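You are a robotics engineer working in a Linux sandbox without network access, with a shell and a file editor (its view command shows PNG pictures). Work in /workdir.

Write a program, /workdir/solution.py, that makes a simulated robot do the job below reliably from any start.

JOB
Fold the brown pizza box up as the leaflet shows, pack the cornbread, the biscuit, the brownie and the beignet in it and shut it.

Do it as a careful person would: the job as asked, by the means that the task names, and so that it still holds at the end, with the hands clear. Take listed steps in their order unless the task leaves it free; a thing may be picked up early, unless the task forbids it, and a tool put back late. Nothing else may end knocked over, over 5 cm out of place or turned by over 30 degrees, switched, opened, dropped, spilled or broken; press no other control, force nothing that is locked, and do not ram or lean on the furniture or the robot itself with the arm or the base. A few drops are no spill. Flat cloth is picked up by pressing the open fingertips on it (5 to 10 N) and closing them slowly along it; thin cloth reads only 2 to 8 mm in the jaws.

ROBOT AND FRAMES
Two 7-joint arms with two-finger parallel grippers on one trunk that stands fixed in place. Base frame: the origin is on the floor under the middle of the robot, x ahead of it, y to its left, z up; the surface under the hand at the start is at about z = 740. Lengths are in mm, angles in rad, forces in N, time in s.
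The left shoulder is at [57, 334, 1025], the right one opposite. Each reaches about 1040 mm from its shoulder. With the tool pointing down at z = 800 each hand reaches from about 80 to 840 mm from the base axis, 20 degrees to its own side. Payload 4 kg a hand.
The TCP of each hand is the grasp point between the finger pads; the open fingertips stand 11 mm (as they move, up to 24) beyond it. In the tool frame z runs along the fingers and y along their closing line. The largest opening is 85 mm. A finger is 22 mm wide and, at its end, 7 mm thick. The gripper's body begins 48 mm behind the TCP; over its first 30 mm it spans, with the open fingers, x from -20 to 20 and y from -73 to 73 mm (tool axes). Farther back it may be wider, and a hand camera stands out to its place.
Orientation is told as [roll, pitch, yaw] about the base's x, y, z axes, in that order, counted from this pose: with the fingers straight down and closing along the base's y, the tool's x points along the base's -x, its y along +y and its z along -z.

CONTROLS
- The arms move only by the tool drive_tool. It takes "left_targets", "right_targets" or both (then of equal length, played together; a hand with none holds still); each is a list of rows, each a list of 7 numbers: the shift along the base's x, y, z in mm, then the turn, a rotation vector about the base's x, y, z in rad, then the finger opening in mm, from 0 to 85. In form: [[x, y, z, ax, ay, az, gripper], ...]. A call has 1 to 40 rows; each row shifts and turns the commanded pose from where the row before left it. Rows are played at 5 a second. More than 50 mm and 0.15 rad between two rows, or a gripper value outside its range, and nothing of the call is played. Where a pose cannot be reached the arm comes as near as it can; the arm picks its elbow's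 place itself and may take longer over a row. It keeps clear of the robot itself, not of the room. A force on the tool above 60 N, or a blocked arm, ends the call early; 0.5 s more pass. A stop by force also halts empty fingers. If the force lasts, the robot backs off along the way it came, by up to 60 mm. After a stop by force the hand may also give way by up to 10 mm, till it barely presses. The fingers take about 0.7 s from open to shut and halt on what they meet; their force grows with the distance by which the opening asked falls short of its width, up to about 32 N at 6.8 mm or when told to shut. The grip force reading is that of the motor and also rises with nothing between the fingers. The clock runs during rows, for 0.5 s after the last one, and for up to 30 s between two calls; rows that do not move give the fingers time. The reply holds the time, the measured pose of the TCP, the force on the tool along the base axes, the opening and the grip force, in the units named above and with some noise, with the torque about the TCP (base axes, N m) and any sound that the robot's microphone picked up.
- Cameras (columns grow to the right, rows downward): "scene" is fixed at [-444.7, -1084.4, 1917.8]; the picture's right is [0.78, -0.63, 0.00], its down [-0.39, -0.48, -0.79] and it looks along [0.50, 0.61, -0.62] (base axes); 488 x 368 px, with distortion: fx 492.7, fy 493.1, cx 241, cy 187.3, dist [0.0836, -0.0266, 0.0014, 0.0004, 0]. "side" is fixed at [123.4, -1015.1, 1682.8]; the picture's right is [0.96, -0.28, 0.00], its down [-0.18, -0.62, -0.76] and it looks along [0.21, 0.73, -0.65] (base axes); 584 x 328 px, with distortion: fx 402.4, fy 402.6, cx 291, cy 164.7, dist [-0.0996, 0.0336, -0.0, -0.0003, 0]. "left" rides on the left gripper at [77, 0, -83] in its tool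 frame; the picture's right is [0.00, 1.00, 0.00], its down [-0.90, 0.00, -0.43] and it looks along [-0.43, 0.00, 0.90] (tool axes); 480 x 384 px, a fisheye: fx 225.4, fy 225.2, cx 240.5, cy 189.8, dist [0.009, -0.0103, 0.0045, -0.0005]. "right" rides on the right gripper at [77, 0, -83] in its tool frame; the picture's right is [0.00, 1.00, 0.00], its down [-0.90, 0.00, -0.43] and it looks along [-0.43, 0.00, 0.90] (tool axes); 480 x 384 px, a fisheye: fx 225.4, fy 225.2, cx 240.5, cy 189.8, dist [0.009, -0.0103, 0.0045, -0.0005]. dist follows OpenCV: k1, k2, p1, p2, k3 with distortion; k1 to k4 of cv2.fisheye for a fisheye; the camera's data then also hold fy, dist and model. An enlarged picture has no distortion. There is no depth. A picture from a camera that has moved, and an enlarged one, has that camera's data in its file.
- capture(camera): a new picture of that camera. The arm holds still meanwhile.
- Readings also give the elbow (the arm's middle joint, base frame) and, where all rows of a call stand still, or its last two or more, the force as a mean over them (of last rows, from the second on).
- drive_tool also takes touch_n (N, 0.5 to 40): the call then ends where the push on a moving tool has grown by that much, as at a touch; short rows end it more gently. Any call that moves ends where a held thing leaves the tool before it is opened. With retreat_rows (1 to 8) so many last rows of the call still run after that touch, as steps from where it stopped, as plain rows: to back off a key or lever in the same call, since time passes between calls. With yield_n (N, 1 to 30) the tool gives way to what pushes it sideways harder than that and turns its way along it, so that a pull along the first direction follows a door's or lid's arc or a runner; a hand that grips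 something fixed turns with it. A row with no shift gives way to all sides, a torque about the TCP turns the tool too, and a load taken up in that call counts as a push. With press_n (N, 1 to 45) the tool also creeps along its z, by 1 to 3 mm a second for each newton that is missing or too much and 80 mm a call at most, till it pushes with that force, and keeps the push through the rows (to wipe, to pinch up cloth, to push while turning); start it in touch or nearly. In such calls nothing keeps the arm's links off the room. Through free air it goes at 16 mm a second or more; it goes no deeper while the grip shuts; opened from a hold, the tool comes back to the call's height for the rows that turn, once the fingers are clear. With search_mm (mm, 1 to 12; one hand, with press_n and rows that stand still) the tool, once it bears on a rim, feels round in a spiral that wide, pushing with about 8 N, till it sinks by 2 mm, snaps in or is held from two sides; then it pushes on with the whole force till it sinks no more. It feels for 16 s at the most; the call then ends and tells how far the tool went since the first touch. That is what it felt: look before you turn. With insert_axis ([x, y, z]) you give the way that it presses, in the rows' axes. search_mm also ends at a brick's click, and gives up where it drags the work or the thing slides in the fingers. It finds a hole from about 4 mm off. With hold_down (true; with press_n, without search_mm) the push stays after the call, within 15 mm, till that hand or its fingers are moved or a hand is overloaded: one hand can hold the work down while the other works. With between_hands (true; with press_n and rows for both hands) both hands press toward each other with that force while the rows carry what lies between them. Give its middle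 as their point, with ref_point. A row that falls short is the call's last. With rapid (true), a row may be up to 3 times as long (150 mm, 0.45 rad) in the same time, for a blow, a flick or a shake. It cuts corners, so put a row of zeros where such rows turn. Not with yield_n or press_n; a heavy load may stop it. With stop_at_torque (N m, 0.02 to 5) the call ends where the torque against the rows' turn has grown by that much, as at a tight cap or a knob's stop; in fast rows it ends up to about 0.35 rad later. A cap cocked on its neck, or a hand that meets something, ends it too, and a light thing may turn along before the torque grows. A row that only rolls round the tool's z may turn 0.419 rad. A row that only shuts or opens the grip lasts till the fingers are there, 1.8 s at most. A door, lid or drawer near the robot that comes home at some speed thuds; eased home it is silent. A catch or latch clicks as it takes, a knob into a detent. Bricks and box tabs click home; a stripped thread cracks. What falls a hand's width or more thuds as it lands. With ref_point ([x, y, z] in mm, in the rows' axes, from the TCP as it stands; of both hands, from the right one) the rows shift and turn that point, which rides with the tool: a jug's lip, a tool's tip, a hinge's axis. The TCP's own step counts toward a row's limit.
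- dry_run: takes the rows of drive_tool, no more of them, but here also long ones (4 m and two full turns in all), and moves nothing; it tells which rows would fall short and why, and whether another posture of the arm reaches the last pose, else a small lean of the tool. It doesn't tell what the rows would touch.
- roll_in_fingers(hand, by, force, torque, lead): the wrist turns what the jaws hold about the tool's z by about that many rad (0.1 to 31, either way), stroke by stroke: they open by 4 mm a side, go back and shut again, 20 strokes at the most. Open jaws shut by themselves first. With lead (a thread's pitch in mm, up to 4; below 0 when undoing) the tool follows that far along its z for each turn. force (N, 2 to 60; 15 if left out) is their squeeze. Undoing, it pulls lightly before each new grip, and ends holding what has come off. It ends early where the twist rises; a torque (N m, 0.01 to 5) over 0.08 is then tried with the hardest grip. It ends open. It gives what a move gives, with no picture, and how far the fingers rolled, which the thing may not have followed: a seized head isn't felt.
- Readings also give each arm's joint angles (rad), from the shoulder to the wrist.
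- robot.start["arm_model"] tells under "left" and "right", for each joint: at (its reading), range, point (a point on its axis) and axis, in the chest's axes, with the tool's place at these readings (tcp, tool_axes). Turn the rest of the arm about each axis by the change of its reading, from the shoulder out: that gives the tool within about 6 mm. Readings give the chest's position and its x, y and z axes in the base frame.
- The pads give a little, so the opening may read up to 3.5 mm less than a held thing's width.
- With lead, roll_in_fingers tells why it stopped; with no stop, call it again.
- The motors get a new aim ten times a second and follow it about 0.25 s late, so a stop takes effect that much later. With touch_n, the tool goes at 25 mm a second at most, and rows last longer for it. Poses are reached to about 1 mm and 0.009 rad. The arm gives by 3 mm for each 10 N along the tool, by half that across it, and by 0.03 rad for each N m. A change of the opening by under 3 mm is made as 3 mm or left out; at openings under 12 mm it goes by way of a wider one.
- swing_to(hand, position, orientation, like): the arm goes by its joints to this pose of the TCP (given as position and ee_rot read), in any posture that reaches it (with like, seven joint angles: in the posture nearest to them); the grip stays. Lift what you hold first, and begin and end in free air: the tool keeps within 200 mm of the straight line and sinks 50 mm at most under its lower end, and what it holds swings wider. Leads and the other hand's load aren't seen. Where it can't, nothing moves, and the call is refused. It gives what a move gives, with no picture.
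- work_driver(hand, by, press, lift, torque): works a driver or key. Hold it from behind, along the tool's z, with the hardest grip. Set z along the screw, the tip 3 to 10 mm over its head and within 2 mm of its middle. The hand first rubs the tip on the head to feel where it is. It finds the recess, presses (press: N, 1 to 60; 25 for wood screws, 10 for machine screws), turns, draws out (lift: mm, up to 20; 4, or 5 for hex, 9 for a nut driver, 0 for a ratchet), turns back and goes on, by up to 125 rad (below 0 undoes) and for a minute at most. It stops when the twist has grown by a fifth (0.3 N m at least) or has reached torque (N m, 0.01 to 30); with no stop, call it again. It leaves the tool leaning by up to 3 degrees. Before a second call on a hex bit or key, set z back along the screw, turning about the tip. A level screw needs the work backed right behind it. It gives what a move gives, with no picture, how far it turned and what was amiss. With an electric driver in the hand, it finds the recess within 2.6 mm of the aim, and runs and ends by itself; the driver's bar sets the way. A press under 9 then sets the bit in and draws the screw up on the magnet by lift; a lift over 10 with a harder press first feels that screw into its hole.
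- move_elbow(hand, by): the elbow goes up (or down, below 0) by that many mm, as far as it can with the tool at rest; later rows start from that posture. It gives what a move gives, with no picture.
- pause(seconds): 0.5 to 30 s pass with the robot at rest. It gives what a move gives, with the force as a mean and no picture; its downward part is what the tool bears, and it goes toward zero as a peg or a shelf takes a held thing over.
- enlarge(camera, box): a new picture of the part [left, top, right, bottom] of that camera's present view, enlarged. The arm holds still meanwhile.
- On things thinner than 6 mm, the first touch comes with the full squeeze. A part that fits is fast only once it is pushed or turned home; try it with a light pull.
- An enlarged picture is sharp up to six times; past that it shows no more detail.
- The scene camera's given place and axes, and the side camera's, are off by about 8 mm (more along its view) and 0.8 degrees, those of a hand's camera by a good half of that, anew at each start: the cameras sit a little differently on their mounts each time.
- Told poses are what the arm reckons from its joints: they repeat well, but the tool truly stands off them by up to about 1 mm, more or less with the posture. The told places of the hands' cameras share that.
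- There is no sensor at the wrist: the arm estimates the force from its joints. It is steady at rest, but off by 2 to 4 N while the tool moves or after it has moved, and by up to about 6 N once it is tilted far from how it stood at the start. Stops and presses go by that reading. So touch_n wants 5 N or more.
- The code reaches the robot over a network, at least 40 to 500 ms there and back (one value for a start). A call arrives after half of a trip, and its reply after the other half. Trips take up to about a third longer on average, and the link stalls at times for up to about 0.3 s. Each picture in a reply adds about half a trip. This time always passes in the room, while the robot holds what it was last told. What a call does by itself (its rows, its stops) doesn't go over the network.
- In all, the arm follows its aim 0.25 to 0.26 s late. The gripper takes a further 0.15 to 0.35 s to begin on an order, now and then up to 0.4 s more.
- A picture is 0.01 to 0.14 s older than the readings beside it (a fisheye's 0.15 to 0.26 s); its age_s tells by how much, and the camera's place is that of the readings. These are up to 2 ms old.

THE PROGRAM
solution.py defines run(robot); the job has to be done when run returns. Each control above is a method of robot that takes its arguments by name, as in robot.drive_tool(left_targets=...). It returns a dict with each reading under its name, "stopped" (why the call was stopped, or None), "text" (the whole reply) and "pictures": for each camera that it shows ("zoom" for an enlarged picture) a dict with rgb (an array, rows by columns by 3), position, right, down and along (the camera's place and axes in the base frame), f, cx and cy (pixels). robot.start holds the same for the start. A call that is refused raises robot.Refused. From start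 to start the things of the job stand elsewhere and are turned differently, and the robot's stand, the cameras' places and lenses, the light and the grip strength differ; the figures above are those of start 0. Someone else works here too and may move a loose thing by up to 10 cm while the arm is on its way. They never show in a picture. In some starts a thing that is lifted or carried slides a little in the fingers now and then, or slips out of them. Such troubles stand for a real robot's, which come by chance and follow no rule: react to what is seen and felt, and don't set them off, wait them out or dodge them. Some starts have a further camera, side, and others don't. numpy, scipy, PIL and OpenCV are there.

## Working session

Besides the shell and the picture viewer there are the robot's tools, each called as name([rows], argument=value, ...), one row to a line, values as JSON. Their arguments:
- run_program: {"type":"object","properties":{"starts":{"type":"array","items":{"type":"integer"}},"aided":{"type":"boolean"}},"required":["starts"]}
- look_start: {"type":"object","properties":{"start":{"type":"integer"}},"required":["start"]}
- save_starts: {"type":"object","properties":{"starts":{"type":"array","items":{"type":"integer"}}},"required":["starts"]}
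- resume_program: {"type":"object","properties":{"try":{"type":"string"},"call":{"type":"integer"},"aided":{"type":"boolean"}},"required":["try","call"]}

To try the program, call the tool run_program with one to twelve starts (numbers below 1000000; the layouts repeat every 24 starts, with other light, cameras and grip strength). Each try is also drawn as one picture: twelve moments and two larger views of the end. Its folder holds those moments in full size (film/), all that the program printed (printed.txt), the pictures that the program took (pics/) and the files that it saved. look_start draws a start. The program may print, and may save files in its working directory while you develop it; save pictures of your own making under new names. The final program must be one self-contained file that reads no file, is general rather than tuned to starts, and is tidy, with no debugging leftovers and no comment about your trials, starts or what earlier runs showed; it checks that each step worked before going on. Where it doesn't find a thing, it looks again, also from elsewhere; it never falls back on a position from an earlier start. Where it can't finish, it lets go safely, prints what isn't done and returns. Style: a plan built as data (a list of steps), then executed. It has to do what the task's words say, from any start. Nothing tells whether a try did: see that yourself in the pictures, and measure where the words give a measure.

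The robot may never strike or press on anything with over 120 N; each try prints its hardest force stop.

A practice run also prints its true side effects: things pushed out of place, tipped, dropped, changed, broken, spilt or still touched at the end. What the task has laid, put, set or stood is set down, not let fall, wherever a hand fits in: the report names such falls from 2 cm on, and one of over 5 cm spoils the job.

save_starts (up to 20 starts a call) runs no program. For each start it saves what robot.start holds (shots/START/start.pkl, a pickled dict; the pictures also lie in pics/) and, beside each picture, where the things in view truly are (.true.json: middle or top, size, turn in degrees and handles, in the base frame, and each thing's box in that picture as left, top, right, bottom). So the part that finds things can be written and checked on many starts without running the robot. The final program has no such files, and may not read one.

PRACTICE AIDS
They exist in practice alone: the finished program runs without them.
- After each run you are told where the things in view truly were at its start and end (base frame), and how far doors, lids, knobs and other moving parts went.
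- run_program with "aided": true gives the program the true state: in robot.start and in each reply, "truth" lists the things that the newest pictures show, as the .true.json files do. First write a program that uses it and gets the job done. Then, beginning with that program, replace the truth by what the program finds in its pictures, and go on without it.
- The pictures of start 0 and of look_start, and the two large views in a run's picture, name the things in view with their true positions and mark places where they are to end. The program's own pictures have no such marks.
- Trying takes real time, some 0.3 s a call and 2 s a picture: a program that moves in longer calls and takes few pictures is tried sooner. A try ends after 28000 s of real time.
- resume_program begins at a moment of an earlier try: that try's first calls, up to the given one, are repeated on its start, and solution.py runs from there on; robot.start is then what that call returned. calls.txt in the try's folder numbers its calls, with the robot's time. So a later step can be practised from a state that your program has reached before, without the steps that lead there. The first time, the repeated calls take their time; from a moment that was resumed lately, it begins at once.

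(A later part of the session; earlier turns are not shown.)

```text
truly, parts that move: door lever turns from 0 (shut) to 40 (open) degrees: -0 at the start, -0 to -0 on the way, -0 at the end; brown pizza box left front ear turns from 90 (shut) to 0 (open) degrees: -0 at the start, -21.1 to 137.8 on the way, 89.6 at the end; brown pizza box front wall turns from 90 (shut) to 0 (open) degrees: -0 at the start, -0.1 to 90.7 on the way, 89.6 at the end; brown pizza box left side turns from 90 (shut) to 0 (open) degrees: -0 at the start, -0 to 143.9 on the way, 89.6 at the end; brown pizza box wall top turns from 90 (shut) to 0 (open) degrees: -0 at the start, -0 to 94.4 on the way, 81.2 at the end; brown pizza box inner wall turns from 90 (shut) to 0 (open) degrees: -0 at the start, -0 to 120.9 on the way, 97.9 at the end; brown pizza box right front ear turns from 90 (shut) to 0 (open) degrees: -0 at the start, -18.7 to 136.3 on the way, 89.6 at the end; brown pizza box left back ear turns from 90 (shut) to 0 (open) degrees: 0 at the start, -21.1 to 136.2 on the way, 89.6 at the end
find the blank: the views of the blank do not agree
find the blank: the views of the blank do not agree
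find the blank: the views of the blank do not agree
find the blank: the views of the blank do not agree
find the blank: the views of the blank do not agree
find the blank: the views of the blank do not agree
find the blank: the views of the blank do not agree
The box is folded, packed and shut.

start 125: the program ran to its end; ended at 953 s after 531 calls; force stops 0; side effects: none; picture: runs/066_start125/film.png
truly, at the start (base frame, mm): brown pizza box middle [343.0, -198.0, 741.0], turned -163.0 degrees; cornbread middle [369.0, 254.0, 764.0], turned 174.0 degrees; brown pizza box inside top [344.0, -199.0, 743.0], turned -163.0 degrees; biscuit middle [285.0, 268.0, 765.0], turned 170.0 degrees; brownie middle [355.0, 170.0, 762.0], turned 167.0 degrees; beignet middle [271.0, 184.0, 764.0], turned 177.0 degrees; box leaflet middle [539.0, 235.0, 873.0], turned -90.0 degrees; brown pizza box left front ear middle [417.0, -51.0, 741.0], turned to -0.0 degrees (shut 90.0, open 0.0); brown pizza box wall top middle [298.0, -54.0, 741.0], turned to -0.0 degrees (shut 90.0, open 0.0); brown pizza box inner wall middle [289.0, -25.0, 741.0], turned to -0.0 degrees (shut 90.0, open 0.0); brown pizza box front wall middle [307.0, -84.0, 741.0], turned to -0.0 degrees (shut 90.0, open 0.0); door lever middle [672.0, 662.0, 1021.0], turned to -0.0 degrees (shut 0.0, open 40.0); blue serving board middle [320.0, 219.0, 745.0], turned 170.0 degrees; brown pizza box left side middle [452.0, -164.0, 741.0], turned to -0.0 degrees (shut 90.0, open 0.0); brown pizza box right front ear middle [199.0, -119.0, 741.0], turned to -0.0 degrees (shut 90.0, open 0.0); brown pizza box right side middle [234.0, -232.0, 741.0], turned to 0.0 degrees (shut 90.0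, open 0.0)
truly, at the end (base frame, mm): brown pizza box middle [374.0, -95.0, 741.0], turned 179.0 degrees; cornbread middle [411.0, -132.0, 757.0], turned 178.0 degrees; brown pizza box inside top [374.0, -96.0, 743.0], turned 179.0 degrees; biscuit middle [338.0, -135.0, 758.0], turned -115.0 degrees; brownie middle [412.0, -64.0, 755.0], turned -91.0 degrees; beignet middle [340.0, -61.0, 757.0], turned -91.0 degrees; brown pizza box lid middle [374.0, -102.0, 794.0], turned to 93.9 degrees (shut 90.0, open 0.0); brown pizza box wall top middle [376.0, -6.0, 797.0], turned to 82.4 degrees (shut 90.0, open 0.0); brown pizza box inner wall middle [376.0, -10.0, 770.0], turned to 96.8 degrees (shut 90.0, open 0.0); brown pizza box lid flap middle [375.0, -14.0, 768.0], turned to 85.9 degrees (shut 90.0, open 0.0); brown pizza box front wall middle [376.0, -3.0, 769.0], turned to 89.5 degrees (shut 90.0, open 0.0); brown pizza box left lid wing middle [457.0, -100.0, 772.0], turned to 88.1 degrees (shut 90.0, open 0.0); brown pizza box right lid wing middle [292.0, -97.0, 772.0], turned to 89.3 degrees (shut 90.0, open 0.0); brown pizza box left side middle [461.0, -96.0, 769.0], turned to 89.6 degrees (shut 90.0, open 0.0); brown pizza box right front ear middle [318.0, -5.0, 769.0], turned to 89.6 degrees (shut 90.0, open 0.0); brown pizza box right side middle [287.0, -93.0, 769.0], turned to 89.6 degrees (shut 90.0, open 0.0)
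truly, parts that move: brown pizza box left front ear turns from 90 (shut) to 0 (open) degrees: -0 at the start, -17.9 to 138.7 on the way, 89.6 at the end; brown pizza box wall top turns from 90 (shut) to 0 (open) degrees: -0 at the start, -0 to 94.3 on the way, 82.4 at the end; brown pizza box inner wall turns from 90 (shut) to 0 (open) degrees: -0 at the start, -0 to 120.6 on the way, 96.8 at the end; brown pizza box front wall turns from 90 (shut) to 0 (open) degrees: -0 at the start, -0.1 to 90.6 on the way, 89.5 at the end; door lever turns from 0 (shut) to 40 (open) degrees: -0 at the start, -0 to -0 on the way, -0 at the end; brown pizza box left side turns from 90 (shut) to 0 (open) degrees: -0 at the start, -0 to 142.7 on the way, 89.6 at the end; brown pizza box right front ear turns from 90 (shut) to 0 (open) degrees: -0 at the start, -20.7 to 135.7 on the way, 89.6 at the end; brown pizza box right side turns from 90 (shut) to 0 (open) degrees: 0 at the start, 0 to 143.8 on the way, 89.6 at the end
pack the brownie: the fingers do not feel the brownie
The box is folded, packed and shut.

start 126: the program ran to its end; ended at 1175 s after 701 calls; force stops 6, the hardest at 65 N; side effects: none; picture: runs/066_start126/film.png
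truly, at the start (base frame, mm): brown pizza box middle [524.0, -257.0, 741.0], turned 177.0 degrees; cornbread middle [418.0, 132.0, 764.0], turned 87.0 degrees; brown pizza box inside top [524.0, -258.0, 743.0], turned 177.0 degrees; biscuit middle [428.0, 216.0, 765.0], turned 83.0 degrees; brownie middle [334.0, 142.0, 762.0], turned 80.0 degrees; beignet middle [344.0, 226.0, 764.0], turned 90.0 degrees; box leaflet middle [589.0, 185.0, 873.0], turned -90.0 degrees; blue serving board middle [381.0, 179.0, 745.0], turned 83.0 degrees; brown pizza box front wall middle [531.0, -138.0, 741.0], turned to -0.0 degrees (shut 90.0, open 0.0); brown pizza box right side middle [410.0, -250.0, 741.0], turned to -0.0 degrees (shut 90.0, open 0.0); brown pizza box wall top middle [533.0, -107.0, 741.0], turned to -0.0 degrees (shut 90.0, open 0.0); brown pizza box right front ear middle [417.0, -133.0, 741.0], turned to -0.0 degrees (shut 90.0, open 0.0); brown pizza box inner wall middle [534.0, -76.0, 741.0], turned to -0.0 degrees (shut 90.0, open 0.0); brown pizza box left side middle [638.0, -263.0, 741.0], turned to -0.0 degrees (shut 90.0, open 0.0); brown pizza box back wall middle [517.0, -376.0, 741.0], turned to -0.0 degrees (shut 90.0, open 0.0); brown pizza box left front ear middle [645.0, -146.0, 741.0], turned to -0.0 degrees (shut 90.0, open 0.0)
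truly, at the end (base frame, mm): brown pizza box middle [411.0, -20.0, 741.0], turned 169.0 degrees; cornbread middle [439.0, -65.0, 757.0], turned 170.0 degrees; brown pizza box inside top [411.0, -22.0, 743.0], turned 169.0 degrees; biscuit middle [369.0, -54.0, 758.0], turned 104.0 degrees; brownie middle [452.0, 8.0, 755.0], turned 80.0 degrees; beignet middle [368.0, 5.0, 757.0], turned 81.0 degrees; brown pizza box lid flap middle [369.0, -230.0, 952.0], turned to 36.0 degrees (shut 90.0, open 0.0); brown pizza box wall top middle [429.0, 67.0, 797.0], turned to 84.0 degrees (shut 90.0, open 0.0); brown pizza box inner wall middle [428.0, 63.0, 770.0], turned to 95.3 degrees (shut 90.0, open 0.0); brown pizza box front wall middle [429.0, 70.0, 769.0], turned to 89.5 degrees (shut 90.0, open 0.0); brown pizza box left front ear middle [485.0, 55.0, 770.0], turned to 89.6 degrees (shut 90.0, open 0.0); brown pizza box left side middle [497.0, -37.0, 769.0], turned to 88.9 degrees (shut 90.0, open 0.0); brown pizza box right front ear middle [372.0, 78.0, 770.0], turned to 89.6 degrees (shut 90.0, open 0.0); brown pizza box right side middle [326.0, -3.0, 769.0], turned to 88.9 degrees (shut 90.0, open 0.0); brown pizza box left lid wing middle [461.0, -191.0, 868.0], turned to 88.9 degrees (shut 90.0, open 0.0); brown pizza box left back ear middle [450.0, -120.0, 770.0], turned to 85.4 degrees (shut 90.0, open 0.0)
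truly, parts that move: brown pizza box front wall turns from 90 (shut) to 0 (open) degrees: -0 at the start, -0.1 to 90.8 on the way, 89.5 at the end; brown pizza box right side turns from 90 (shut) to 0 (open) degrees: -0 at the start, -0 to 142.6 on the way, 88.9 at the end; brown pizza box wall top turns from 90 (shut) to 0 (open) degrees: -0 at the start, -0.1 to 94.7 on the way, 84 at the end; brown pizza box right front ear turns from 90 (shut) to 0 (open) degrees: -0 at the start, -17.5 to 138.3 on the way, 89.6 at the end; brown pizza box inner wall turns from 90 (shut) to 0 (open) degrees: -0 at the start, -0 to 121.6 on the way, 95.3 at the end; brown pizza box left side turns from 90 (shut) to 0 (open) degrees: -0 at the start, -0 to 143.8 on the way, 88.9 at the end; brown pizza box back wall turns from 90 (shut) to 0 (open) degrees: -0 at the start, -1.1 to 91.1 on the way, 89.9 at the end; brown pizza box left front ear turns from 90 (shut) to 0 (open) degrees: -0 at the start, -20.8 to 136.8 on the way, 89.6 at the end
pack the cornbread: the fingers do not feel the cornbread
pack the beignet: the beignet is no longer in sight
pack the beignet: the fingers do not feel the beignet
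pack the beignet: the beignet is not in the hand
pack the beignet: stopped in row 4 (left hand): the force on the tool changed by as much as was asked; the commanded pose now lies on the row's line, as far along as the tool got
shut the lid: stopped in row 5 (right hand): the force on the tool passed its limit at 61 N (the readings are from after the stop); the commanded pose is now the measured one
shut the lid: stopped in row 5 (right hand): the force on the tool passed its limit at 65 N (the readings are from after the stop); the commanded pose is now the measured one
shut the lid: stopped in row 5 (right hand): the force on the tool passed its limit at 61 N (the readings are from after the stop); the commanded pose is now the measured one
shut the lid: stopped in row 4 (right hand): the force on the tool passed its limit at 60 N (the readings are from after the stop); the commanded pose is now the measured one
shut the lid: stopped in row 5 (right hand): the force on the tool passed its limit at 62 N (the readings are from after the stop); the commanded pose is now the measured one
shut the lid: stopped in row 4 (right hand): the force on the tool passed its limit at 62 N (the readings are from after the stop); the commanded pose is now the measured one
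Not done: shut the lid

start 127: the program ran to its end; ended at 900 s after 568 calls; force stops 0; side effects: none; picture: runs/066_start127/film.png
truly, at the start (base frame, mm): brown pizza box middle [384.0, -175.0, 741.0], turned -153.0 degrees; cornbread middle [282.0, 273.0, 764.0], turned -88.0 degrees; brown pizza box inside top [384.0, -176.0, 743.0], turned -153.0 degrees; biscuit middle [280.0, 188.0, 765.0], turned -92.0 degrees; brownie middle [367.0, 270.0, 762.0], turned -95.0 degrees; beignet middle [365.0, 185.0, 764.0], turned -85.0 degrees; box leaflet middle [533.0, 292.0, 873.0], turned -88.0 degrees; brown pizza box left front ear middle [431.0, -18.0, 741.0], turned to -0.0 degrees (shut 90.0, open 0.0); brown pizza box wall top middle [315.0, -41.0, 741.0], turned to -0.0 degrees (shut 90.0, open 0.0); brown pizza box front wall middle [329.0, -69.0, 741.0], turned to -0.0 degrees (shut 90.0, open 0.0); brown pizza box inner wall middle [301.0, -14.0, 741.0], turned to -0.0 degrees (shut 90.0, open 0.0); brown pizza box left side middle [485.0, -122.0, 741.0], turned to -0.0 degrees (shut 90.0, open 0.0); blue serving board middle [324.0, 229.0, 745.0], turned -92.0 degrees; brown pizza box right front ear middle [228.0, -122.0, 741.0], turned to -0.0 degrees (shut 90.0, open 0.0); brown pizza box right side middle [282.0, -227.0, 741.0], turned to -0.0 degrees (shut 90.0, open 0.0); door lever middle [672.0, 711.0, 1021.0], turned to -0.0 degrees (shut 0.0, open 40.0)
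truly, at the end (base frame, mm): brown pizza box middle [376.0, -56.0, 741.0], turned 178.0 degrees; cornbread middle [413.0, -93.0, 757.0], turned -2.0 degrees; brown pizza box inside top [376.0, -58.0, 743.0], turned 178.0 degrees; biscuit middle [339.0, -94.0, 758.0], turned -25.0 degrees; brownie middle [415.0, -20.0, 755.0], turned -92.0 degrees; beignet middle [339.0, -18.0, 757.0], turned -91.0 degrees; brown pizza box lid middle [376.0, -61.0, 794.0], turned to 91.7 degrees (shut 90.0, open 0.0); brown pizza box wall top middle [378.0, 32.0, 797.0], turned to 78.4 degrees (shut 90.0, open 0.0); brown pizza box inner wall middle [378.0, 29.0, 771.0], turned to 100.7 degrees (shut 90.0, open 0.0); brown pizza box lid flap middle [378.0, 25.0, 769.0], turned to 88.5 degrees (shut 90.0, open 0.0); brown pizza box right lid wing middle [294.0, -56.0, 772.0], turned to 89.6 degrees (shut 90.0, open 0.0); brown pizza box front wall middle [378.0, 36.0, 769.0], turned to 89.6 degrees (shut 90.0, open 0.0); brown pizza box left lid wing middle [458.0, -61.0, 772.0], turned to 88.6 degrees (shut 90.0, open 0.0); brown pizza box right side middle [289.0, -54.0, 769.0], turned to 89.4 degrees (shut 90.0, open 0.0); brown pizza box right front ear middle [321.0, 34.0, 769.0], turned to 89.6 degrees (shut 90.0, open 0.0); brown pizza box left side middle [463.0, -58.0, 769.0], turned to 89.4 degrees (shut 90.0, open 0.0)
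truly, parts that move: brown pizza box left front ear turns from 90 (shut) to 0 (open) degrees: -0 at the start, -19.4 to 135.7 on the way, 89.6 at the end; brown pizza box wall top turns from 90 (shut) to 0 (open) degrees: -0 at the start, -0 to 81.3 on the way, 78.4 at the end; brown pizza box front wall turns from 90 (shut) to 0 (open) degrees: -0 at the start, -0.1 to 90.8 on the way, 89.6 at the end; brown pizza box inner wall turns from 90 (shut) to 0 (open) degrees: -0 at the start, -0 to 121.4 on the way, 100.7 at the end; brown pizza box left side turns from 90 (shut) to 0 (open) degrees: -0 at the start, -0 to 143.3 on the way, 89.4 at the end; brown pizza box right front ear turns from 90 (shut) to 0 (open) degrees: -0 at the start, -19.9 to 142.3 on the way, 89.6 at the end; brown pizza box right side turns from 90 (shut) to 0 (open) degrees: -0 at the start, -0 to 143.5 on the way, 89.4 at the end; door lever turns from 0 (shut) to 40 (open) degrees: -0 at the start, -0 to -0 on the way, -0 at the end
pack the cornbread: the fingers do not feel the cornbread
pack the biscuit: the biscuit has been moved
pack the beignet: the fingers do not feel the beignet
The box is folded, packed and shut.

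start 128: the program ran to its end; ended at 857 s after 481 calls; force stops 0; side effects: none; picture: runs/066_start128/film.png
truly, at the start (base frame, mm): brown pizza box middle [495.0, -123.0, 741.0], turned 170.0 degrees; cornbread middle [338.0, 275.0, 764.0], turned -94.0 degrees; brown pizza box inside top [494.0, -125.0, 743.0], turned 170.0 degrees; biscuit middle [326.0, 191.0, 765.0], turned -98.0 degrees; brownie middle [422.0, 263.0, 762.0], turned -101.0 degrees; beignet middle [410.0, 179.0, 764.0], turned -91.0 degrees; box leaflet middle [589.0, 335.0, 873.0], turned -90.0 degrees; brown pizza box back wall middle [475.0, -241.0, 741.0], turned to -0.0 degrees (shut 90.0, open 0.0); brown pizza box left side middle [607.0, -142.0, 741.0], turned to -0.0 degrees (shut 90.0, open 0.0); brown pizza box left back ear middle [588.0, -258.0, 741.0], turned to 0.0 degrees (shut 90.0, open 0.0); brown pizza box right side middle [382.0, -104.0, 741.0], turned to -0.0 degrees (shut 90.0, open 0.0); brown pizza box front wall middle [514.0, -5.0, 741.0], turned to -0.0 degrees (shut 90.0, open 0.0); brown pizza box right back ear middle [363.0, -220.0, 741.0], turned to 0.0 degrees (shut 90.0, open 0.0); brown pizza box left front ear middle [626.0, -26.0, 741.0], turned to -0.0 degrees (shut 90.0, open 0.0); blue serving board middle [374.0, 227.0, 745.0], turned -98.0 degrees; brown pizza box wall top middle [519.0, 25.0, 741.0], turned to -0.0 degrees (shut 90.0, open 0.0)
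truly, at the end (base frame, mm): brown pizza box middle [422.0, -52.0, 741.0], turned 179.0 degrees; cornbread middle [455.0, -89.0, 757.0], turned -89.0 degrees; brown pizza box inside top [422.0, -54.0, 743.0], turned 179.0 degrees; biscuit middle [382.0, -89.0, 758.0], turned -79.0 degrees; brownie middle [456.0, -15.0, 755.0], turned -93.0 degrees; beignet middle [384.0, -16.0, 757.0], turned -91.0 degrees; brown pizza box lid middle [421.0, -59.0, 794.0], turned to 94.0 degrees (shut 90.0, open 0.0); brown pizza box wall top middle [424.0, 36.0, 797.0], turned to 83.8 degrees (shut 90.0, open 0.0); brown pizza box inner wall middle [424.0, 33.0, 770.0], turned to 95.5 degrees (shut 90.0, open 0.0); brown pizza box lid flap middle [424.0, 28.0, 768.0], turned to 85.8 degrees (shut 90.0, open 0.0); brown pizza box front wall middle [424.0, 40.0, 769.0], turned to 89.5 degrees (shut 90.0, open 0.0); brown pizza box right lid wing middle [339.0, -54.0, 772.0], turned to 88.2 degrees (shut 90.0, open 0.0); brown pizza box left lid wing middle [504.0, -59.0, 772.0], turned to 89.0 degrees (shut 90.0, open 0.0); brown pizza box right side middle [335.0, -50.0, 769.0], turned to 89.6 degrees (shut 90.0, open 0.0); brown pizza box right front ear middle [367.0, 38.0, 769.0], turned to 89.6 degrees (shut 90.0, open 0.0); brown pizza box left front ear middle [481.0, 35.0, 769.0], turned to 89.6 degrees (shut 90.0, open 0.0)
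truly, parts that move: brown pizza box back wall turns from 90 (shut) to 0 (open) degrees: -0 at the start, -0.8 to 90.4 on the way, 87.8 at the end; brown pizza box left side turns from 90 (shut) to 0 (open) degrees: -0 at the start, -0 to 142.8 on the way, 88.9 at the end; brown pizza box left back ear turns from 90 (shut) to 0 (open) degrees: 0 at the start, -18 to 136.7 on the way, 89.6 at the end; brown pizza box right side turns from 90 (shut) to 0 (open) degrees: -0 at the start, -0 to 143.8 on the way, 89.6 at the end; brown pizza box front wall turns from 90 (shut) to 0 (open) degrees: -0 at the start, -0.1 to 90.6 on the way, 89.5 at the end; brown pizza box right back ear turns from 90 (shut) to 0 (open) degrees: 0 at the start, -20.7 to 138.6 on the way, 89.5 at the end; brown pizza box left front ear turns from 90 (shut) to 0 (open) degrees: -0 at the start, -18.1 to 136.1 on the way, 89.6 at the end; brown pizza box wall top turns from 90 (shut) to 0 (open) degrees: -0 at the start, -0 to 89 on the way, 83.8 at the end
The box is folded, packed and shut.

start 129: the program ran to its end; ended at 916 s after 508 calls; force stops 0; side effects: none; picture: runs/066_start129/film.png
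truly, at the start (base frame, mm): brown pizza box middle [463.0, -234.0, 741.0], turned 155.0 degrees; cornbread middle [398.0, 188.0, 764.0], turned -89.0 degrees; brown pizza box inside top [462.0, -235.0, 743.0], turned 155.0 degrees; biscuit middle [394.0, 104.0, 765.0], turned -93.0 degrees; brownie middle [483.0, 184.0, 762.0], turned -96.0 degrees; beignet middle [479.0, 99.0, 764.0], turned -86.0 degrees; brown pizza box front wall middle [514.0, -126.0, 741.0], turned to -0.0 degrees (shut 90.0, open 0.0); brown pizza box left side middle [566.0, -283.0, 741.0], turned to -0.0 degrees (shut 90.0, open 0.0); blue serving board middle [438.0, 144.0, 745.0], turned -93.0 degrees; brown pizza box wall top middle [527.0, -98.0, 741.0], turned to -0.0 degrees (shut 90.0, open 0.0); brown pizza box left front ear middle [616.0, -176.0, 741.0], turned to -0.0 degrees (shut 90.0, open 0.0); brown pizza box right side middle [360.0, -185.0, 741.0], turned to -0.0 degrees (shut 90.0, open 0.0); brown pizza box inner wall middle [540.0, -71.0, 741.0], turned to -0.0 degrees (shut 90.0, open 0.0); brown pizza box back wall middle [412.0, -342.0, 741.0], turned to -0.0 degrees (shut 90.0, open 0.0); brown pizza box right front ear middle [410.0, -79.0, 741.0], turned to -0.0 degrees (shut 90.0, open 0.0); brown pizza box left back ear middle [516.0, -389.0, 741.0], turned to 0.0 degrees (shut 90.0, open 0.0)
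truly, at the end (base frame, mm): brown pizza box middle [467.0, -64.0, 741.0], turned 178.0 degrees; cornbread middle [503.0, -101.0, 757.0], turned 0.0 degrees; brown pizza box inside top [467.0, -65.0, 743.0], turned 178.0 degrees; biscuit middle [431.0, -101.0, 758.0], turned -67.0 degrees; brownie middle [504.0, -28.0, 755.0], turned -91.0 degrees; beignet middle [432.0, -26.0, 757.0], turned -91.0 degrees; brown pizza box lid middle [467.0, -70.0, 794.0], turned to 93.7 degrees (shut 90.0, open 0.0); brown pizza box wall top middle [470.0, 25.0, 797.0], turned to 83.2 degrees (shut 90.0, open 0.0); brown pizza box inner wall middle [470.0, 21.0, 770.0], turned to 96.0 degrees (shut 90.0, open 0.0); brown pizza box lid flap middle [470.0, 17.0, 768.0], turned to 86.2 degrees (shut 90.0, open 0.0); brown pizza box front wall middle [470.0, 28.0, 769.0], turned to 89.5 degrees (shut 90.0, open 0.0); brown pizza box right lid wing middle [385.0, -65.0, 772.0], turned to 89.8 degrees (shut 90.0, open 0.0); brown pizza box left lid wing middle [550.0, -70.0, 772.0], turned to 88.1 degrees (shut 90.0, open 0.0); brown pizza box right side middle [381.0, -61.0, 769.0], turned to 89.6 degrees (shut 90.0, open 0.0); brown pizza box right front ear middle [413.0, 26.0, 769.0], turned to 89.6 degrees (shut 90.0, open 0.0); brown pizza box left front ear middle [527.0, 23.0, 769.0], turned to 89.6 degrees (shut 90.0, open 0.0)
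truly, parts that move: brown pizza box front wall turns from 90 (shut) to 0 (open) degrees: -0 at the start, -0.1 to 91.2 on the way, 89.5 at the end; brown pizza box left side turns from 90 (shut) to 0 (open) degrees: -0 at the start, -0 to 141.7 on the way, 89.5 at the end; brown pizza box wall top turns from 90 (shut) to 0 (open) degrees: -0 at the start, -0 to 94.5 on the way, 83.2 at the end; brown pizza box left front ear turns from 90 (shut) to 0 (open) degrees: -0 at the start, -14.5 to 138 on the way, 89.6 at the end; brown pizza box right side turns from 90 (shut) to 0 (open) degrees: -0 at the start, -0 to 144.2 on the way, 89.6 at the end; brown pizza box inner wall turns from 90 (shut) to 0 (open) degrees: -0 at the start, -0 to 121.2 on the way, 96 at the end; brown pizza box back wall turns from 90 (shut) to 0 (open) degrees: -0 at the start, -1.3 to 90.5 on the way, 88.1 at the end; brown pizza box right front ear turns from 90 (shut) to 0 (open) degrees: -0 at the start, -21.9 to 137.3 on the way, 89.6 at the end
pack the cornbread: the fingers do not feel the cornbread
pack the biscuit: the fingers do not feel the biscuit
The box is folded, packed and shut.

start 130: the program ran to its end; ended at 850 s after 473 calls; force stops 0; side effects: none; picture: runs/066_start130/film.png
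truly, at the start (base frame, mm): brown pizza box middle [445.0, -264.0, 741.0], turned 178.0 degrees; cornbread middle [370.0, 222.0, 764.0], turned -91.0 degrees; brown pizza box inside top [445.0, -265.0, 743.0], turned 178.0 degrees; biscuit middle [363.0, 137.0, 765.0], turned -95.0 degrees; brownie middle [455.0, 215.0, 762.0], turned -98.0 degrees; beignet middle [448.0, 130.0, 764.0], turned -88.0 degrees; box leaflet middle [624.0, 192.0, 873.0], turned -92.0 degrees; brown pizza box left side middle [559.0, -267.0, 741.0], turned to -0.0 degrees (shut 90.0, open 0.0); brown pizza box front wall middle [449.0, -144.0, 741.0], turned to -0.0 degrees (shut 90.0, open 0.0); brown pizza box left front ear middle [563.0, -150.0, 741.0], turned to -0.0 degrees (shut 90.0, open 0.0); brown pizza box wall top middle [450.0, -113.0, 741.0], turned to -0.0 degrees (shut 90.0, open 0.0); brown pizza box inner wall middle [451.0, -83.0, 741.0], turned to -0.0 degrees (shut 90.0, open 0.0); brown pizza box right side middle [331.0, -260.0, 741.0], turned to -0.0 degrees (shut 90.0, open 0.0); brown pizza box right front ear middle [335.0, -142.0, 741.0], turned to -0.0 degrees (shut 90.0, open 0.0); blue serving board middle [409.0, 176.0, 745.0], turned -95.0 degrees; brown pizza box left back ear middle [555.0, -385.0, 741.0], turned to 0.0 degrees (shut 90.0, open 0.0)
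truly, at the end (base frame, mm): brown pizza box middle [469.0, -136.0, 741.0], turned 179.0 degrees; cornbread middle [505.0, -173.0, 757.0], turned -91.0 degrees; brown pizza box inside top [469.0, -138.0, 743.0], turned 179.0 degrees; biscuit middle [434.0, -175.0, 758.0], turned -68.0 degrees; brownie middle [509.0, -98.0, 755.0], turned -91.0 degrees; beignet middle [437.0, -99.0, 757.0], turned -90.0 degrees; brown pizza box lid middle [469.0, -142.0, 794.0], turned to 92.3 degrees (shut 90.0, open 0.0); brown pizza box wall top middle [469.0, -48.0, 797.0], turned to 85.6 degrees (shut 90.0, open 0.0); brown pizza box inner wall middle [469.0, -51.0, 770.0], turned to 93.6 degrees (shut 90.0, open 0.0); brown pizza box lid flap middle [469.0, -55.0, 768.0], turned to 87.8 degrees (shut 90.0, open 0.0); brown pizza box front wall middle [469.0, -44.0, 769.0], turned to 89.5 degrees (shut 90.0, open 0.0); brown pizza box left lid wing middle [551.0, -140.0, 772.0], turned to 88.1 degrees (shut 90.0, open 0.0); brown pizza box right lid wing middle [387.0, -138.0, 772.0], turned to 90.1 degrees (shut 90.0, open 0.0); brown pizza box left front ear middle [527.0, -48.0, 769.0], turned to 89.6 degrees (shut 90.0, open 0.0); brown pizza box left side middle [555.0, -137.0, 769.0], turned to 89.5 degrees (shut 90.0, open 0.0); brown pizza box right front ear middle [412.0, -47.0, 769.0], turned to 89.6 degrees (shut 90.0, open 0.0)
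truly, parts that move: brown pizza box left side turns from 90 (shut) to 0 (open) degrees: -0 at the start, -0 to 141.6 on the way, 89.5 at the end; brown pizza box front wall turns from 90 (shut) to 0 (open) degrees: -0 at the start, -0.1 to 90.6 on the way, 89.5 at the end; brown pizza box left front ear turns from 90 (shut) to 0 (open) degrees: -0 at the start, -14.3 to 136.6 on the way, 89.6 at the end; brown pizza box wall top turns from 90 (shut) to 0 (open) degrees: -0 at the start, -0 to 94.7 on the way, 85.6 at the end; brown pizza box inner wall turns from 90 (shut) to 0 (open) degrees: -0 at the start, -0 to 121.8 on the way, 93.6 at the end; brown pizza box right side turns from 90 (shut) to 0 (open) degrees: -0 at the start, -0 to 142.3 on the way, 89.5 at the end; brown pizza box right front ear turns from 90 (shut) to 0 (open) degrees: -0 at the start, -16.7 to 137.9 on the way, 89.6 at the end; brown pizza box left back ear turns from 90 (shut) to 0 (open) degrees: 0 at the start, -14.3 to 137.7 on the way, 89.6 at the end
pack the biscuit: the biscuit has been moved
The box is folded, packed and shut.

start 131: the program ran to its end; ended at 1033 s after 562 calls; force stops 0; side effects: beignet on the floor; beignet was dropped, not set down; picture: runs/066_start131/film.png
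truly, at the start (base frame, mm): brown pizza box middle [538.0, -241.0, 741.0], turned -166.0 degrees; cornbread middle [512.0, 128.0, 764.0], turned 93.0 degrees; brown pizza box inside top [538.0, -242.0, 743.0], turned -166.0 degrees; biscuit middle [513.0, 213.0, 765.0], turned 89.0 degrees; brownie middle [427.0, 130.0, 762.0], turned 86.0 degrees; beignet middle [428.0, 215.0, 764.0], turned 96.0 degrees; box leaflet middle [677.0, 169.0, 873.0], turned -87.0 degrees; blue serving board middle [470.0, 171.0, 745.0], turned 89.0 degrees; brown pizza box right front ear middle [399.0, -154.0, 741.0], turned to -0.0 degrees (shut 90.0, open 0.0); brown pizza box wall top middle [502.0, -95.0, 741.0], turned to -0.0 degrees (shut 90.0, open 0.0); brown pizza box front wall middle [510.0, -125.0, 741.0], turned to -0.0 degrees (shut 90.0, open 0.0); brown pizza box inner wall middle [495.0, -65.0, 741.0], turned to -0.0 degrees (shut 90.0, open 0.0); brown pizza box right side middle [427.0, -268.0, 741.0], turned to -0.0 degrees (shut 90.0, open 0.0); brown pizza box left front ear middle [621.0, -100.0, 741.0], turned to -0.0 degrees (shut 90.0, open 0.0); door lever middle [822.0, 611.0, 1021.0], turned to -0.0 degrees (shut 0.0, open 40.0); brown pizza box left side middle [649.0, -214.0, 741.0], turned to -0.0 degrees (shut 90.0, open 0.0)
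truly, at the end (base frame, mm): brown pizza box middle [516.0, -165.0, 741.0], turned 179.0 degrees; cornbread middle [554.0, -201.0, 757.0], turned 89.0 degrees; brown pizza box inside top [516.0, -167.0, 743.0], turned 179.0 degrees; biscuit middle [480.0, -205.0, 758.0], turned 110.0 degrees; brownie middle [554.0, -128.0, 755.0], turned 180.0 degrees; beignet middle [-899.0, 669.0, 14.0], turned 19.0 degrees; brown pizza box lid flap middle [512.0, -423.0, 918.0], turned to 49.7 degrees (shut 90.0, open 0.0); brown pizza box wall top middle [517.0, -76.0, 797.0], turned to 81.6 degrees (shut 90.0, open 0.0); brown pizza box inner wall middle [517.0, -80.0, 770.0], turned to 97.6 degrees (shut 90.0, open 0.0); brown pizza box front wall middle [517.0, -73.0, 769.0], turned to 89.6 degrees (shut 90.0, open 0.0); brown pizza box left front ear middle [575.0, -77.0, 770.0], turned to 89.9 degrees (shut 90.0, open 0.0); brown pizza box right front ear middle [459.0, -76.0, 770.0], turned to 89.9 degrees (shut 90.0, open 0.0); brown pizza box left side middle [603.0, -166.0, 769.0], turned to 88.7 degrees (shut 90.0, open 0.0); brown pizza box right side middle [429.0, -164.0, 769.0], turned to 88.7 degrees (shut 90.0, open 0.0); brown pizza box left back ear middle [572.0, -257.0, 770.0], turned to 84.4 degrees (shut 90.0, open 0.0); brown pizza box right back ear middle [457.0, -255.0, 770.0], turned to 84.4 degrees (shut 90.0, open 0.0)
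truly, parts that move: brown pizza box right front ear turns from 90 (shut) to 0 (open) degrees: -0 at the start, -17.1 to 137.6 on the way, 89.9 at the end; brown pizza box wall top turns from 90 (shut) to 0 (open) degrees: -0 at the start, -0 to 94.5 on the way, 81.6 at the end; brown pizza box front wall turns from 90 (shut) to 0 (open) degrees: -0 at the start, -0.1 to 91.2 on the way, 89.6 at the end; brown pizza box inner wall turns from 90 (shut) to 0 (open) degrees: -0 at the start, -0 to 121.7 on the way, 97.6 at the end; brown pizza box right side turns from 90 (shut) to 0 (open) degrees: -0 at the start, -0 to 142.4 on the way, 88.7 at the end; brown pizza box left front ear turns from 90 (shut) to 0 (open) degrees: -0 at the start, -16 to 137.5 on the way, 89.9 at the end; door lever turns from 0 (shut) to 40 (open) degrees: -0 at the start, -0 to -0 on the way, -0 at the end; brown pizza box left side turns from 90 (shut) to 0 (open) degrees: -0 at the start, -0 to 142 on the way, 88.7 at the end
pack the biscuit: the fingers do not feel the biscuit
pack the brownie: the fingers do not feel the brownie
pack the beignet: the beignet is no longer in sight
pack the beignet: the beignet is not in the hand
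pack the beignet: the beignet is not in sight
pack the beignet: the beignet is not in sight
pack the beignet: the beignet is not in sight
pack the beignet: the beignet is not in sight
pack the beignet: the beignet is not in sight
pack the beignet: the beignet is not in sight
Not done: pack the beignet; check the packing; shut the lid

start 132: the program ran to its end; ended at 803 s after 492 calls; force stops 0; side effects: none; picture: runs/066_start132/film.png
truly, at the start (base frame, mm): brown pizza box middle [496.0, -210.0, 741.0], turned 154.0 degrees; cornbread middle [472.0, 212.0, 764.0], turned 170.0 degrees; brown pizza box inside top [495.0, -211.0, 743.0], turned 154.0 degrees; biscuit middle [390.0, 232.0, 765.0], turned 166.0 degrees; brownie middle [452.0, 129.0, 762.0], turned 163.0 degrees; beignet middle [369.0, 150.0, 764.0], turned 173.0 degrees; brown pizza box back wall middle [444.0, -317.0, 741.0], turned to -0.0 degrees (shut 90.0, open 0.0); brown pizza box left side middle [599.0, -260.0, 741.0], turned to -0.0 degrees (shut 90.0, open 0.0); brown pizza box right side middle [393.0, -160.0, 741.0], turned to -0.0 degrees (shut 90.0, open 0.0); brown pizza box left back ear middle [547.0, -365.0, 741.0], turned to 0.0 degrees (shut 90.0, open 0.0); brown pizza box front wall middle [548.0, -102.0, 741.0], turned to -0.0 degrees (shut 90.0, open 0.0); brown pizza box right back ear middle [342.0, -266.0, 741.0], turned to 0.0 degrees (shut 90.0, open 0.0); brown pizza box wall top middle [562.0, -75.0, 741.0], turned to -0.0 degrees (shut 90.0, open 0.0); box leaflet middle [639.0, 235.0, 873.0], turned -90.0 degrees; brown pizza box left front ear middle [650.0, -154.0, 741.0], turned to -0.0 degrees (shut 90.0, open 0.0);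 brown pizza box right front ear middle [445.0, -54.0, 741.0], turned to -0.0 degrees (shut 90.0, open 0.0)
truly, at the end (base frame, mm): brown pizza box middle [473.0, -95.0, 741.0], turned 178.0 degrees; cornbread middle [508.0, -133.0, 757.0], turned 178.0 degrees; brown pizza box inside top [472.0, -97.0, 743.0], turned 178.0 degrees; biscuit middle [436.0, -132.0, 758.0], turned -176.0 degrees; brownie middle [510.0, -62.0, 755.0], turned -92.0 degrees; beignet middle [437.0, -58.0, 757.0], turned 177.0 degrees; brown pizza box lid middle [472.0, -101.0, 794.0], turned to 92.0 degrees (shut 90.0, open 0.0); brown pizza box wall top middle [475.0, -7.0, 797.0], turned to 83.0 degrees (shut 90.0, open 0.0); brown pizza box lid flap middle [475.0, -14.0, 769.0], turned to 88.1 degrees (shut 90.0, open 0.0); brown pizza box inner wall middle [475.0, -11.0, 770.0], turned to 96.2 degrees (shut 90.0, open 0.0); brown pizza box front wall middle [475.0, -4.0, 769.0], turned to 89.5 degrees (shut 90.0, open 0.0); brown pizza box left lid wing middle [555.0, -100.0, 773.0], turned to 88.1 degrees (shut 90.0, open 0.0); brown pizza box right lid wing middle [390.0, -96.0, 773.0], turned to 88.5 degrees (shut 90.0, open 0.0); brown pizza box left side middle [559.0, -98.0, 769.0], turned to 89.4 degrees (shut 90.0, open 0.0); brown pizza box left front ear middle [532.0, -8.0, 769.0], turned to 89.6 degrees (shut 90.0, open 0.0); brown pizza box right side middle [386.0, -93.0, 769.0], turned to 89.4 degrees (shut 90.0, open 0.0)
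truly, parts that move: brown pizza box back wall turns from 90 (shut) to 0 (open) degrees: -0 at the start, -1.4 to 90.4 on the way, 89.3 at the end; brown pizza box left side turns from 90 (shut) to 0 (open) degrees: -0 at the start, -0 to 141 on the way, 89.4 at the end; brown pizza box right side turns from 90 (shut) to 0 (open) degrees: -0 at the start, -0 to 142.8 on the way, 89.4 at the end; brown pizza box left back ear turns from 90 (shut) to 0 (open) degrees: 0 at the start, -13.1 to 137.7 on the way, 89.6 at the end; brown pizza box front wall turns from 90 (shut) to 0 (open) degrees: -0 at the start, -0.1 to 90.8 on the way, 89.5 at the end; brown pizza box right back ear turns from 90 (shut) to 0 (open) degrees: 0 at the start, -18 to 137 on the way, 89.6 at the end; brown pizza box wall top turns from 90 (shut) to 0 (open) degrees: -0 at the start, -0 to 90.6 on the way, 83 at the end; brown pizza box left front ear turns from 90 (shut) to 0 (open) degrees: -0 at the start, -13.1 to 137.2 on the way, 89.6 at the end
pack the brownie: the fingers do not feel the brownie
The box is folded, packed and shut.

start 133: the program ran to its end; ended at 809 s after 466 calls; force stops 0; side effects: none; picture: runs/066_start133/film.png
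truly, at the start (base frame, mm): brown pizza box middle [453.0, -252.0, 741.0], turned 175.0 degrees; cornbread middle [318.0, 201.0, 764.0], turned -72.0 degrees; brown pizza box inside top [453.0, -254.0, 743.0], turned 175.0 degrees; biscuit middle [339.0, 119.0, 765.0], turned -76.0 degrees; brownie middle [400.0, 222.0, 762.0], turned -79.0 degrees; beignet middle [421.0, 140.0, 764.0], turned -69.0 degrees; box leaflet middle [590.0, 238.0, 873.0], turned -89.0 degrees; brown pizza box left side middle [566.0, -261.0, 741.0], turned to -0.0 degrees (shut 90.0, open 0.0); brown pizza box back wall middle [443.0, -371.0, 741.0], turned to -0.0 degrees (shut 90.0, open 0.0); brown pizza box front wall middle [462.0, -133.0, 741.0], turned to -0.0 degrees (shut 90.0, open 0.0); blue serving board middle [369.0, 171.0, 745.0], turned -76.0 degrees; brown pizza box right side middle [339.0, -243.0, 741.0], turned to -0.0 degrees (shut 90.0, open 0.0); brown pizza box left back ear middle [557.0, -378.0, 741.0], turned to 0.0 degrees (shut 90.0, open 0.0); brown pizza box left front ear middle [576.0, -144.0, 741.0], turned to -0.0 degrees (shut 90.0, open 0.0); brown pizza box wall top middle [465.0, -102.0, 741.0], turned to -0.0 degrees (shut 90.0, open 0.0); brown pizza box right back ear middle [330.0, -360.0, 741.0], turned to 0.0 degrees (shut 90.0, open 0.0)
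truly, at the end (base frame, mm): brown pizza box middle [421.0, -87.0, 741.0], turned 179.0 degrees; cornbread middle [457.0, -125.0, 757.0], turned -91.0 degrees; brown pizza box inside top [421.0, -89.0, 743.0], turned 179.0 degrees; biscuit middle [387.0, -126.0, 758.0], turned -46.0 degrees; brownie middle [459.0, -50.0, 755.0], turned -91.0 degrees; beignet middle [388.0, -51.0, 757.0], turned -90.0 degrees; brown pizza box lid middle [421.0, -94.0, 794.0], turned to 93.6 degrees (shut 90.0, open 0.0); brown pizza box wall top middle [422.0, 2.0, 797.0], turned to 80.9 degrees (shut 90.0, open 0.0); brown pizza box inner wall middle [422.0, -2.0, 770.0], turned to 98.3 degrees (shut 90.0, open 0.0); brown pizza box lid flap middle [422.0, -7.0, 768.0], turned to 86.3 degrees (shut 90.0, open 0.0); brown pizza box front wall middle [422.0, 5.0, 769.0], turned to 89.6 degrees (shut 90.0, open 0.0); brown pizza box left lid wing middle [504.0, -92.0, 772.0], turned to 88.1 degrees (shut 90.0, open 0.0); brown pizza box right lid wing middle [339.0, -90.0, 772.0], turned to 89.8 degrees (shut 90.0, open 0.0); brown pizza box left side middle [508.0, -88.0, 769.0], turned to 89.5 degrees (shut 90.0, open 0.0); brown pizza box right side middle [335.0, -86.0, 769.0], turned to 89.5 degrees (shut 90.0, open 0.0); brown pizza box left front ear middle [480.0, 1.0, 769.0], turned to 89.6 degrees (shut 90.0, open 0.0)
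truly, parts that move: brown pizza box left side turns from 90 (shut) to 0 (open) degrees: -0 at the start, -0 to 141.1 on the way, 89.5 at the end; brown pizza box back wall turns from 90 (shut) to 0 (open) degrees: -0 at the start, -0.9 to 90.4 on the way, 88.1 at the end; brown pizza box front wall turns from 90 (shut) to 0 (open) degrees: -0 at the start, -0.1 to 91 on the way, 89.6 at the end; brown pizza box right side turns from 90 (shut) to 0 (open) degrees: -0 at the start, -0 to 144.9 on the way, 89.5 at the end; brown pizza box left back ear turns from 90 (shut) to 0 (open) degrees: 0 at the start, -13.3 to 135.4 on the way, 89.5 at the end; brown pizza box left front ear turns from 90 (shut) to 0 (open) degrees: -0 at the start, -13.3 to 137.5 on the way, 89.6 at the end; brown pizza box wall top turns from 90 (shut) to 0 (open) degrees: -0 at the start, -0.1 to 94.5 on the way, 80.9 at the end; brown pizza box right back ear turns from 90 (shut) to 0 (open) degrees: 0 at the start, -23.8 to 136.2 on the way, 89.5 at the end
The box is folded, packed and shut.
```

```bash
cd /workdir/work; ls ../runs/066_start126 ../runs/066_start126/film; ls ../runs/066_start126/pics | wc -l; head -5 ../runs/066_start126/calls.txt; tail -175 ../runs/066_start126/calls.txt | head -60 | cut -c1-170
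```

```text
../runs/066_start126:
calls.txt
film
film.png
pics
printed.txt
solution.py

../runs/066_start126/film:
00_0s.png
01_39s.png
02_90s.png
03_128s.png
04_179s.png
05_262s.png
06_404s.png
07_558s.png
08_694s.png
09_816s.png
10_1006s.png
11_1175s.png
386
1 5.6 s drive_tool
2 11.4 s drive_tool
3 13.5 s drive_tool
4 13.6 s capture
5 13.8 s capture
527 861.9 s capture
528 862.1 s capture
529 863.3 s drive_tool
530 864.3 s drive_tool
531 864.4 s capture
532 864.6 s capture
533 864.9 s capture
534 867.8 s drive_tool
535 867.9 s capture
536 868.1 s capture
537 870.1 s drive_tool
538 871.7 s drive_tool
539 872.9 s drive_tool
540 877.0 s drive_tool
541 879.6 s drive_tool
542 882.5 s drive_tool
543 884.0 s drive_tool
544 887.0 s drive_tool
545 889.2 s drive_tool
546 891.2 s drive_tool
547 892.6 s drive_tool
548 901.2 s pause
549 904.7 s drive_tool
550 905.7 s drive_tool
551 908.1 s drive_tool
552 908.2 s capture
553 908.4 s capture
554 910.7 s drive_tool
555 910.8 s capture
556 911.0 s capture
557 913.5 s drive_tool
558 913.7 s capture
559 913.8 s capture
560 915.9 s drive_tool
561 917.5 s drive_tool
562 918.7 s drive_tool
563 922.7 s drive_tool
564 925.3 s drive_tool
565 928.2 s drive_tool
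566 929.6 s drive_tool
567 932.4 s drive_tool
568 934.7 s drive_tool
569 936.7 s drive_tool
570 938.2 s drive_tool
571 946.8 s pause
572 950.2 s drive_tool
573 951.2 s drive_tool
574 953.6 s drive_tool
575 953.8 s capture
576 953.9 s capture
577 955.8 s drive_tool
578 955.9 s capture
579 956.1 s capture
580 958.6 s drive_tool
581 958.7 s capture
582 958.9 s capture
583 960.9 s drive_tool
584 962.5 s drive_tool
585 963.8 s drive_tool
586 967.0 s drive_tool
```

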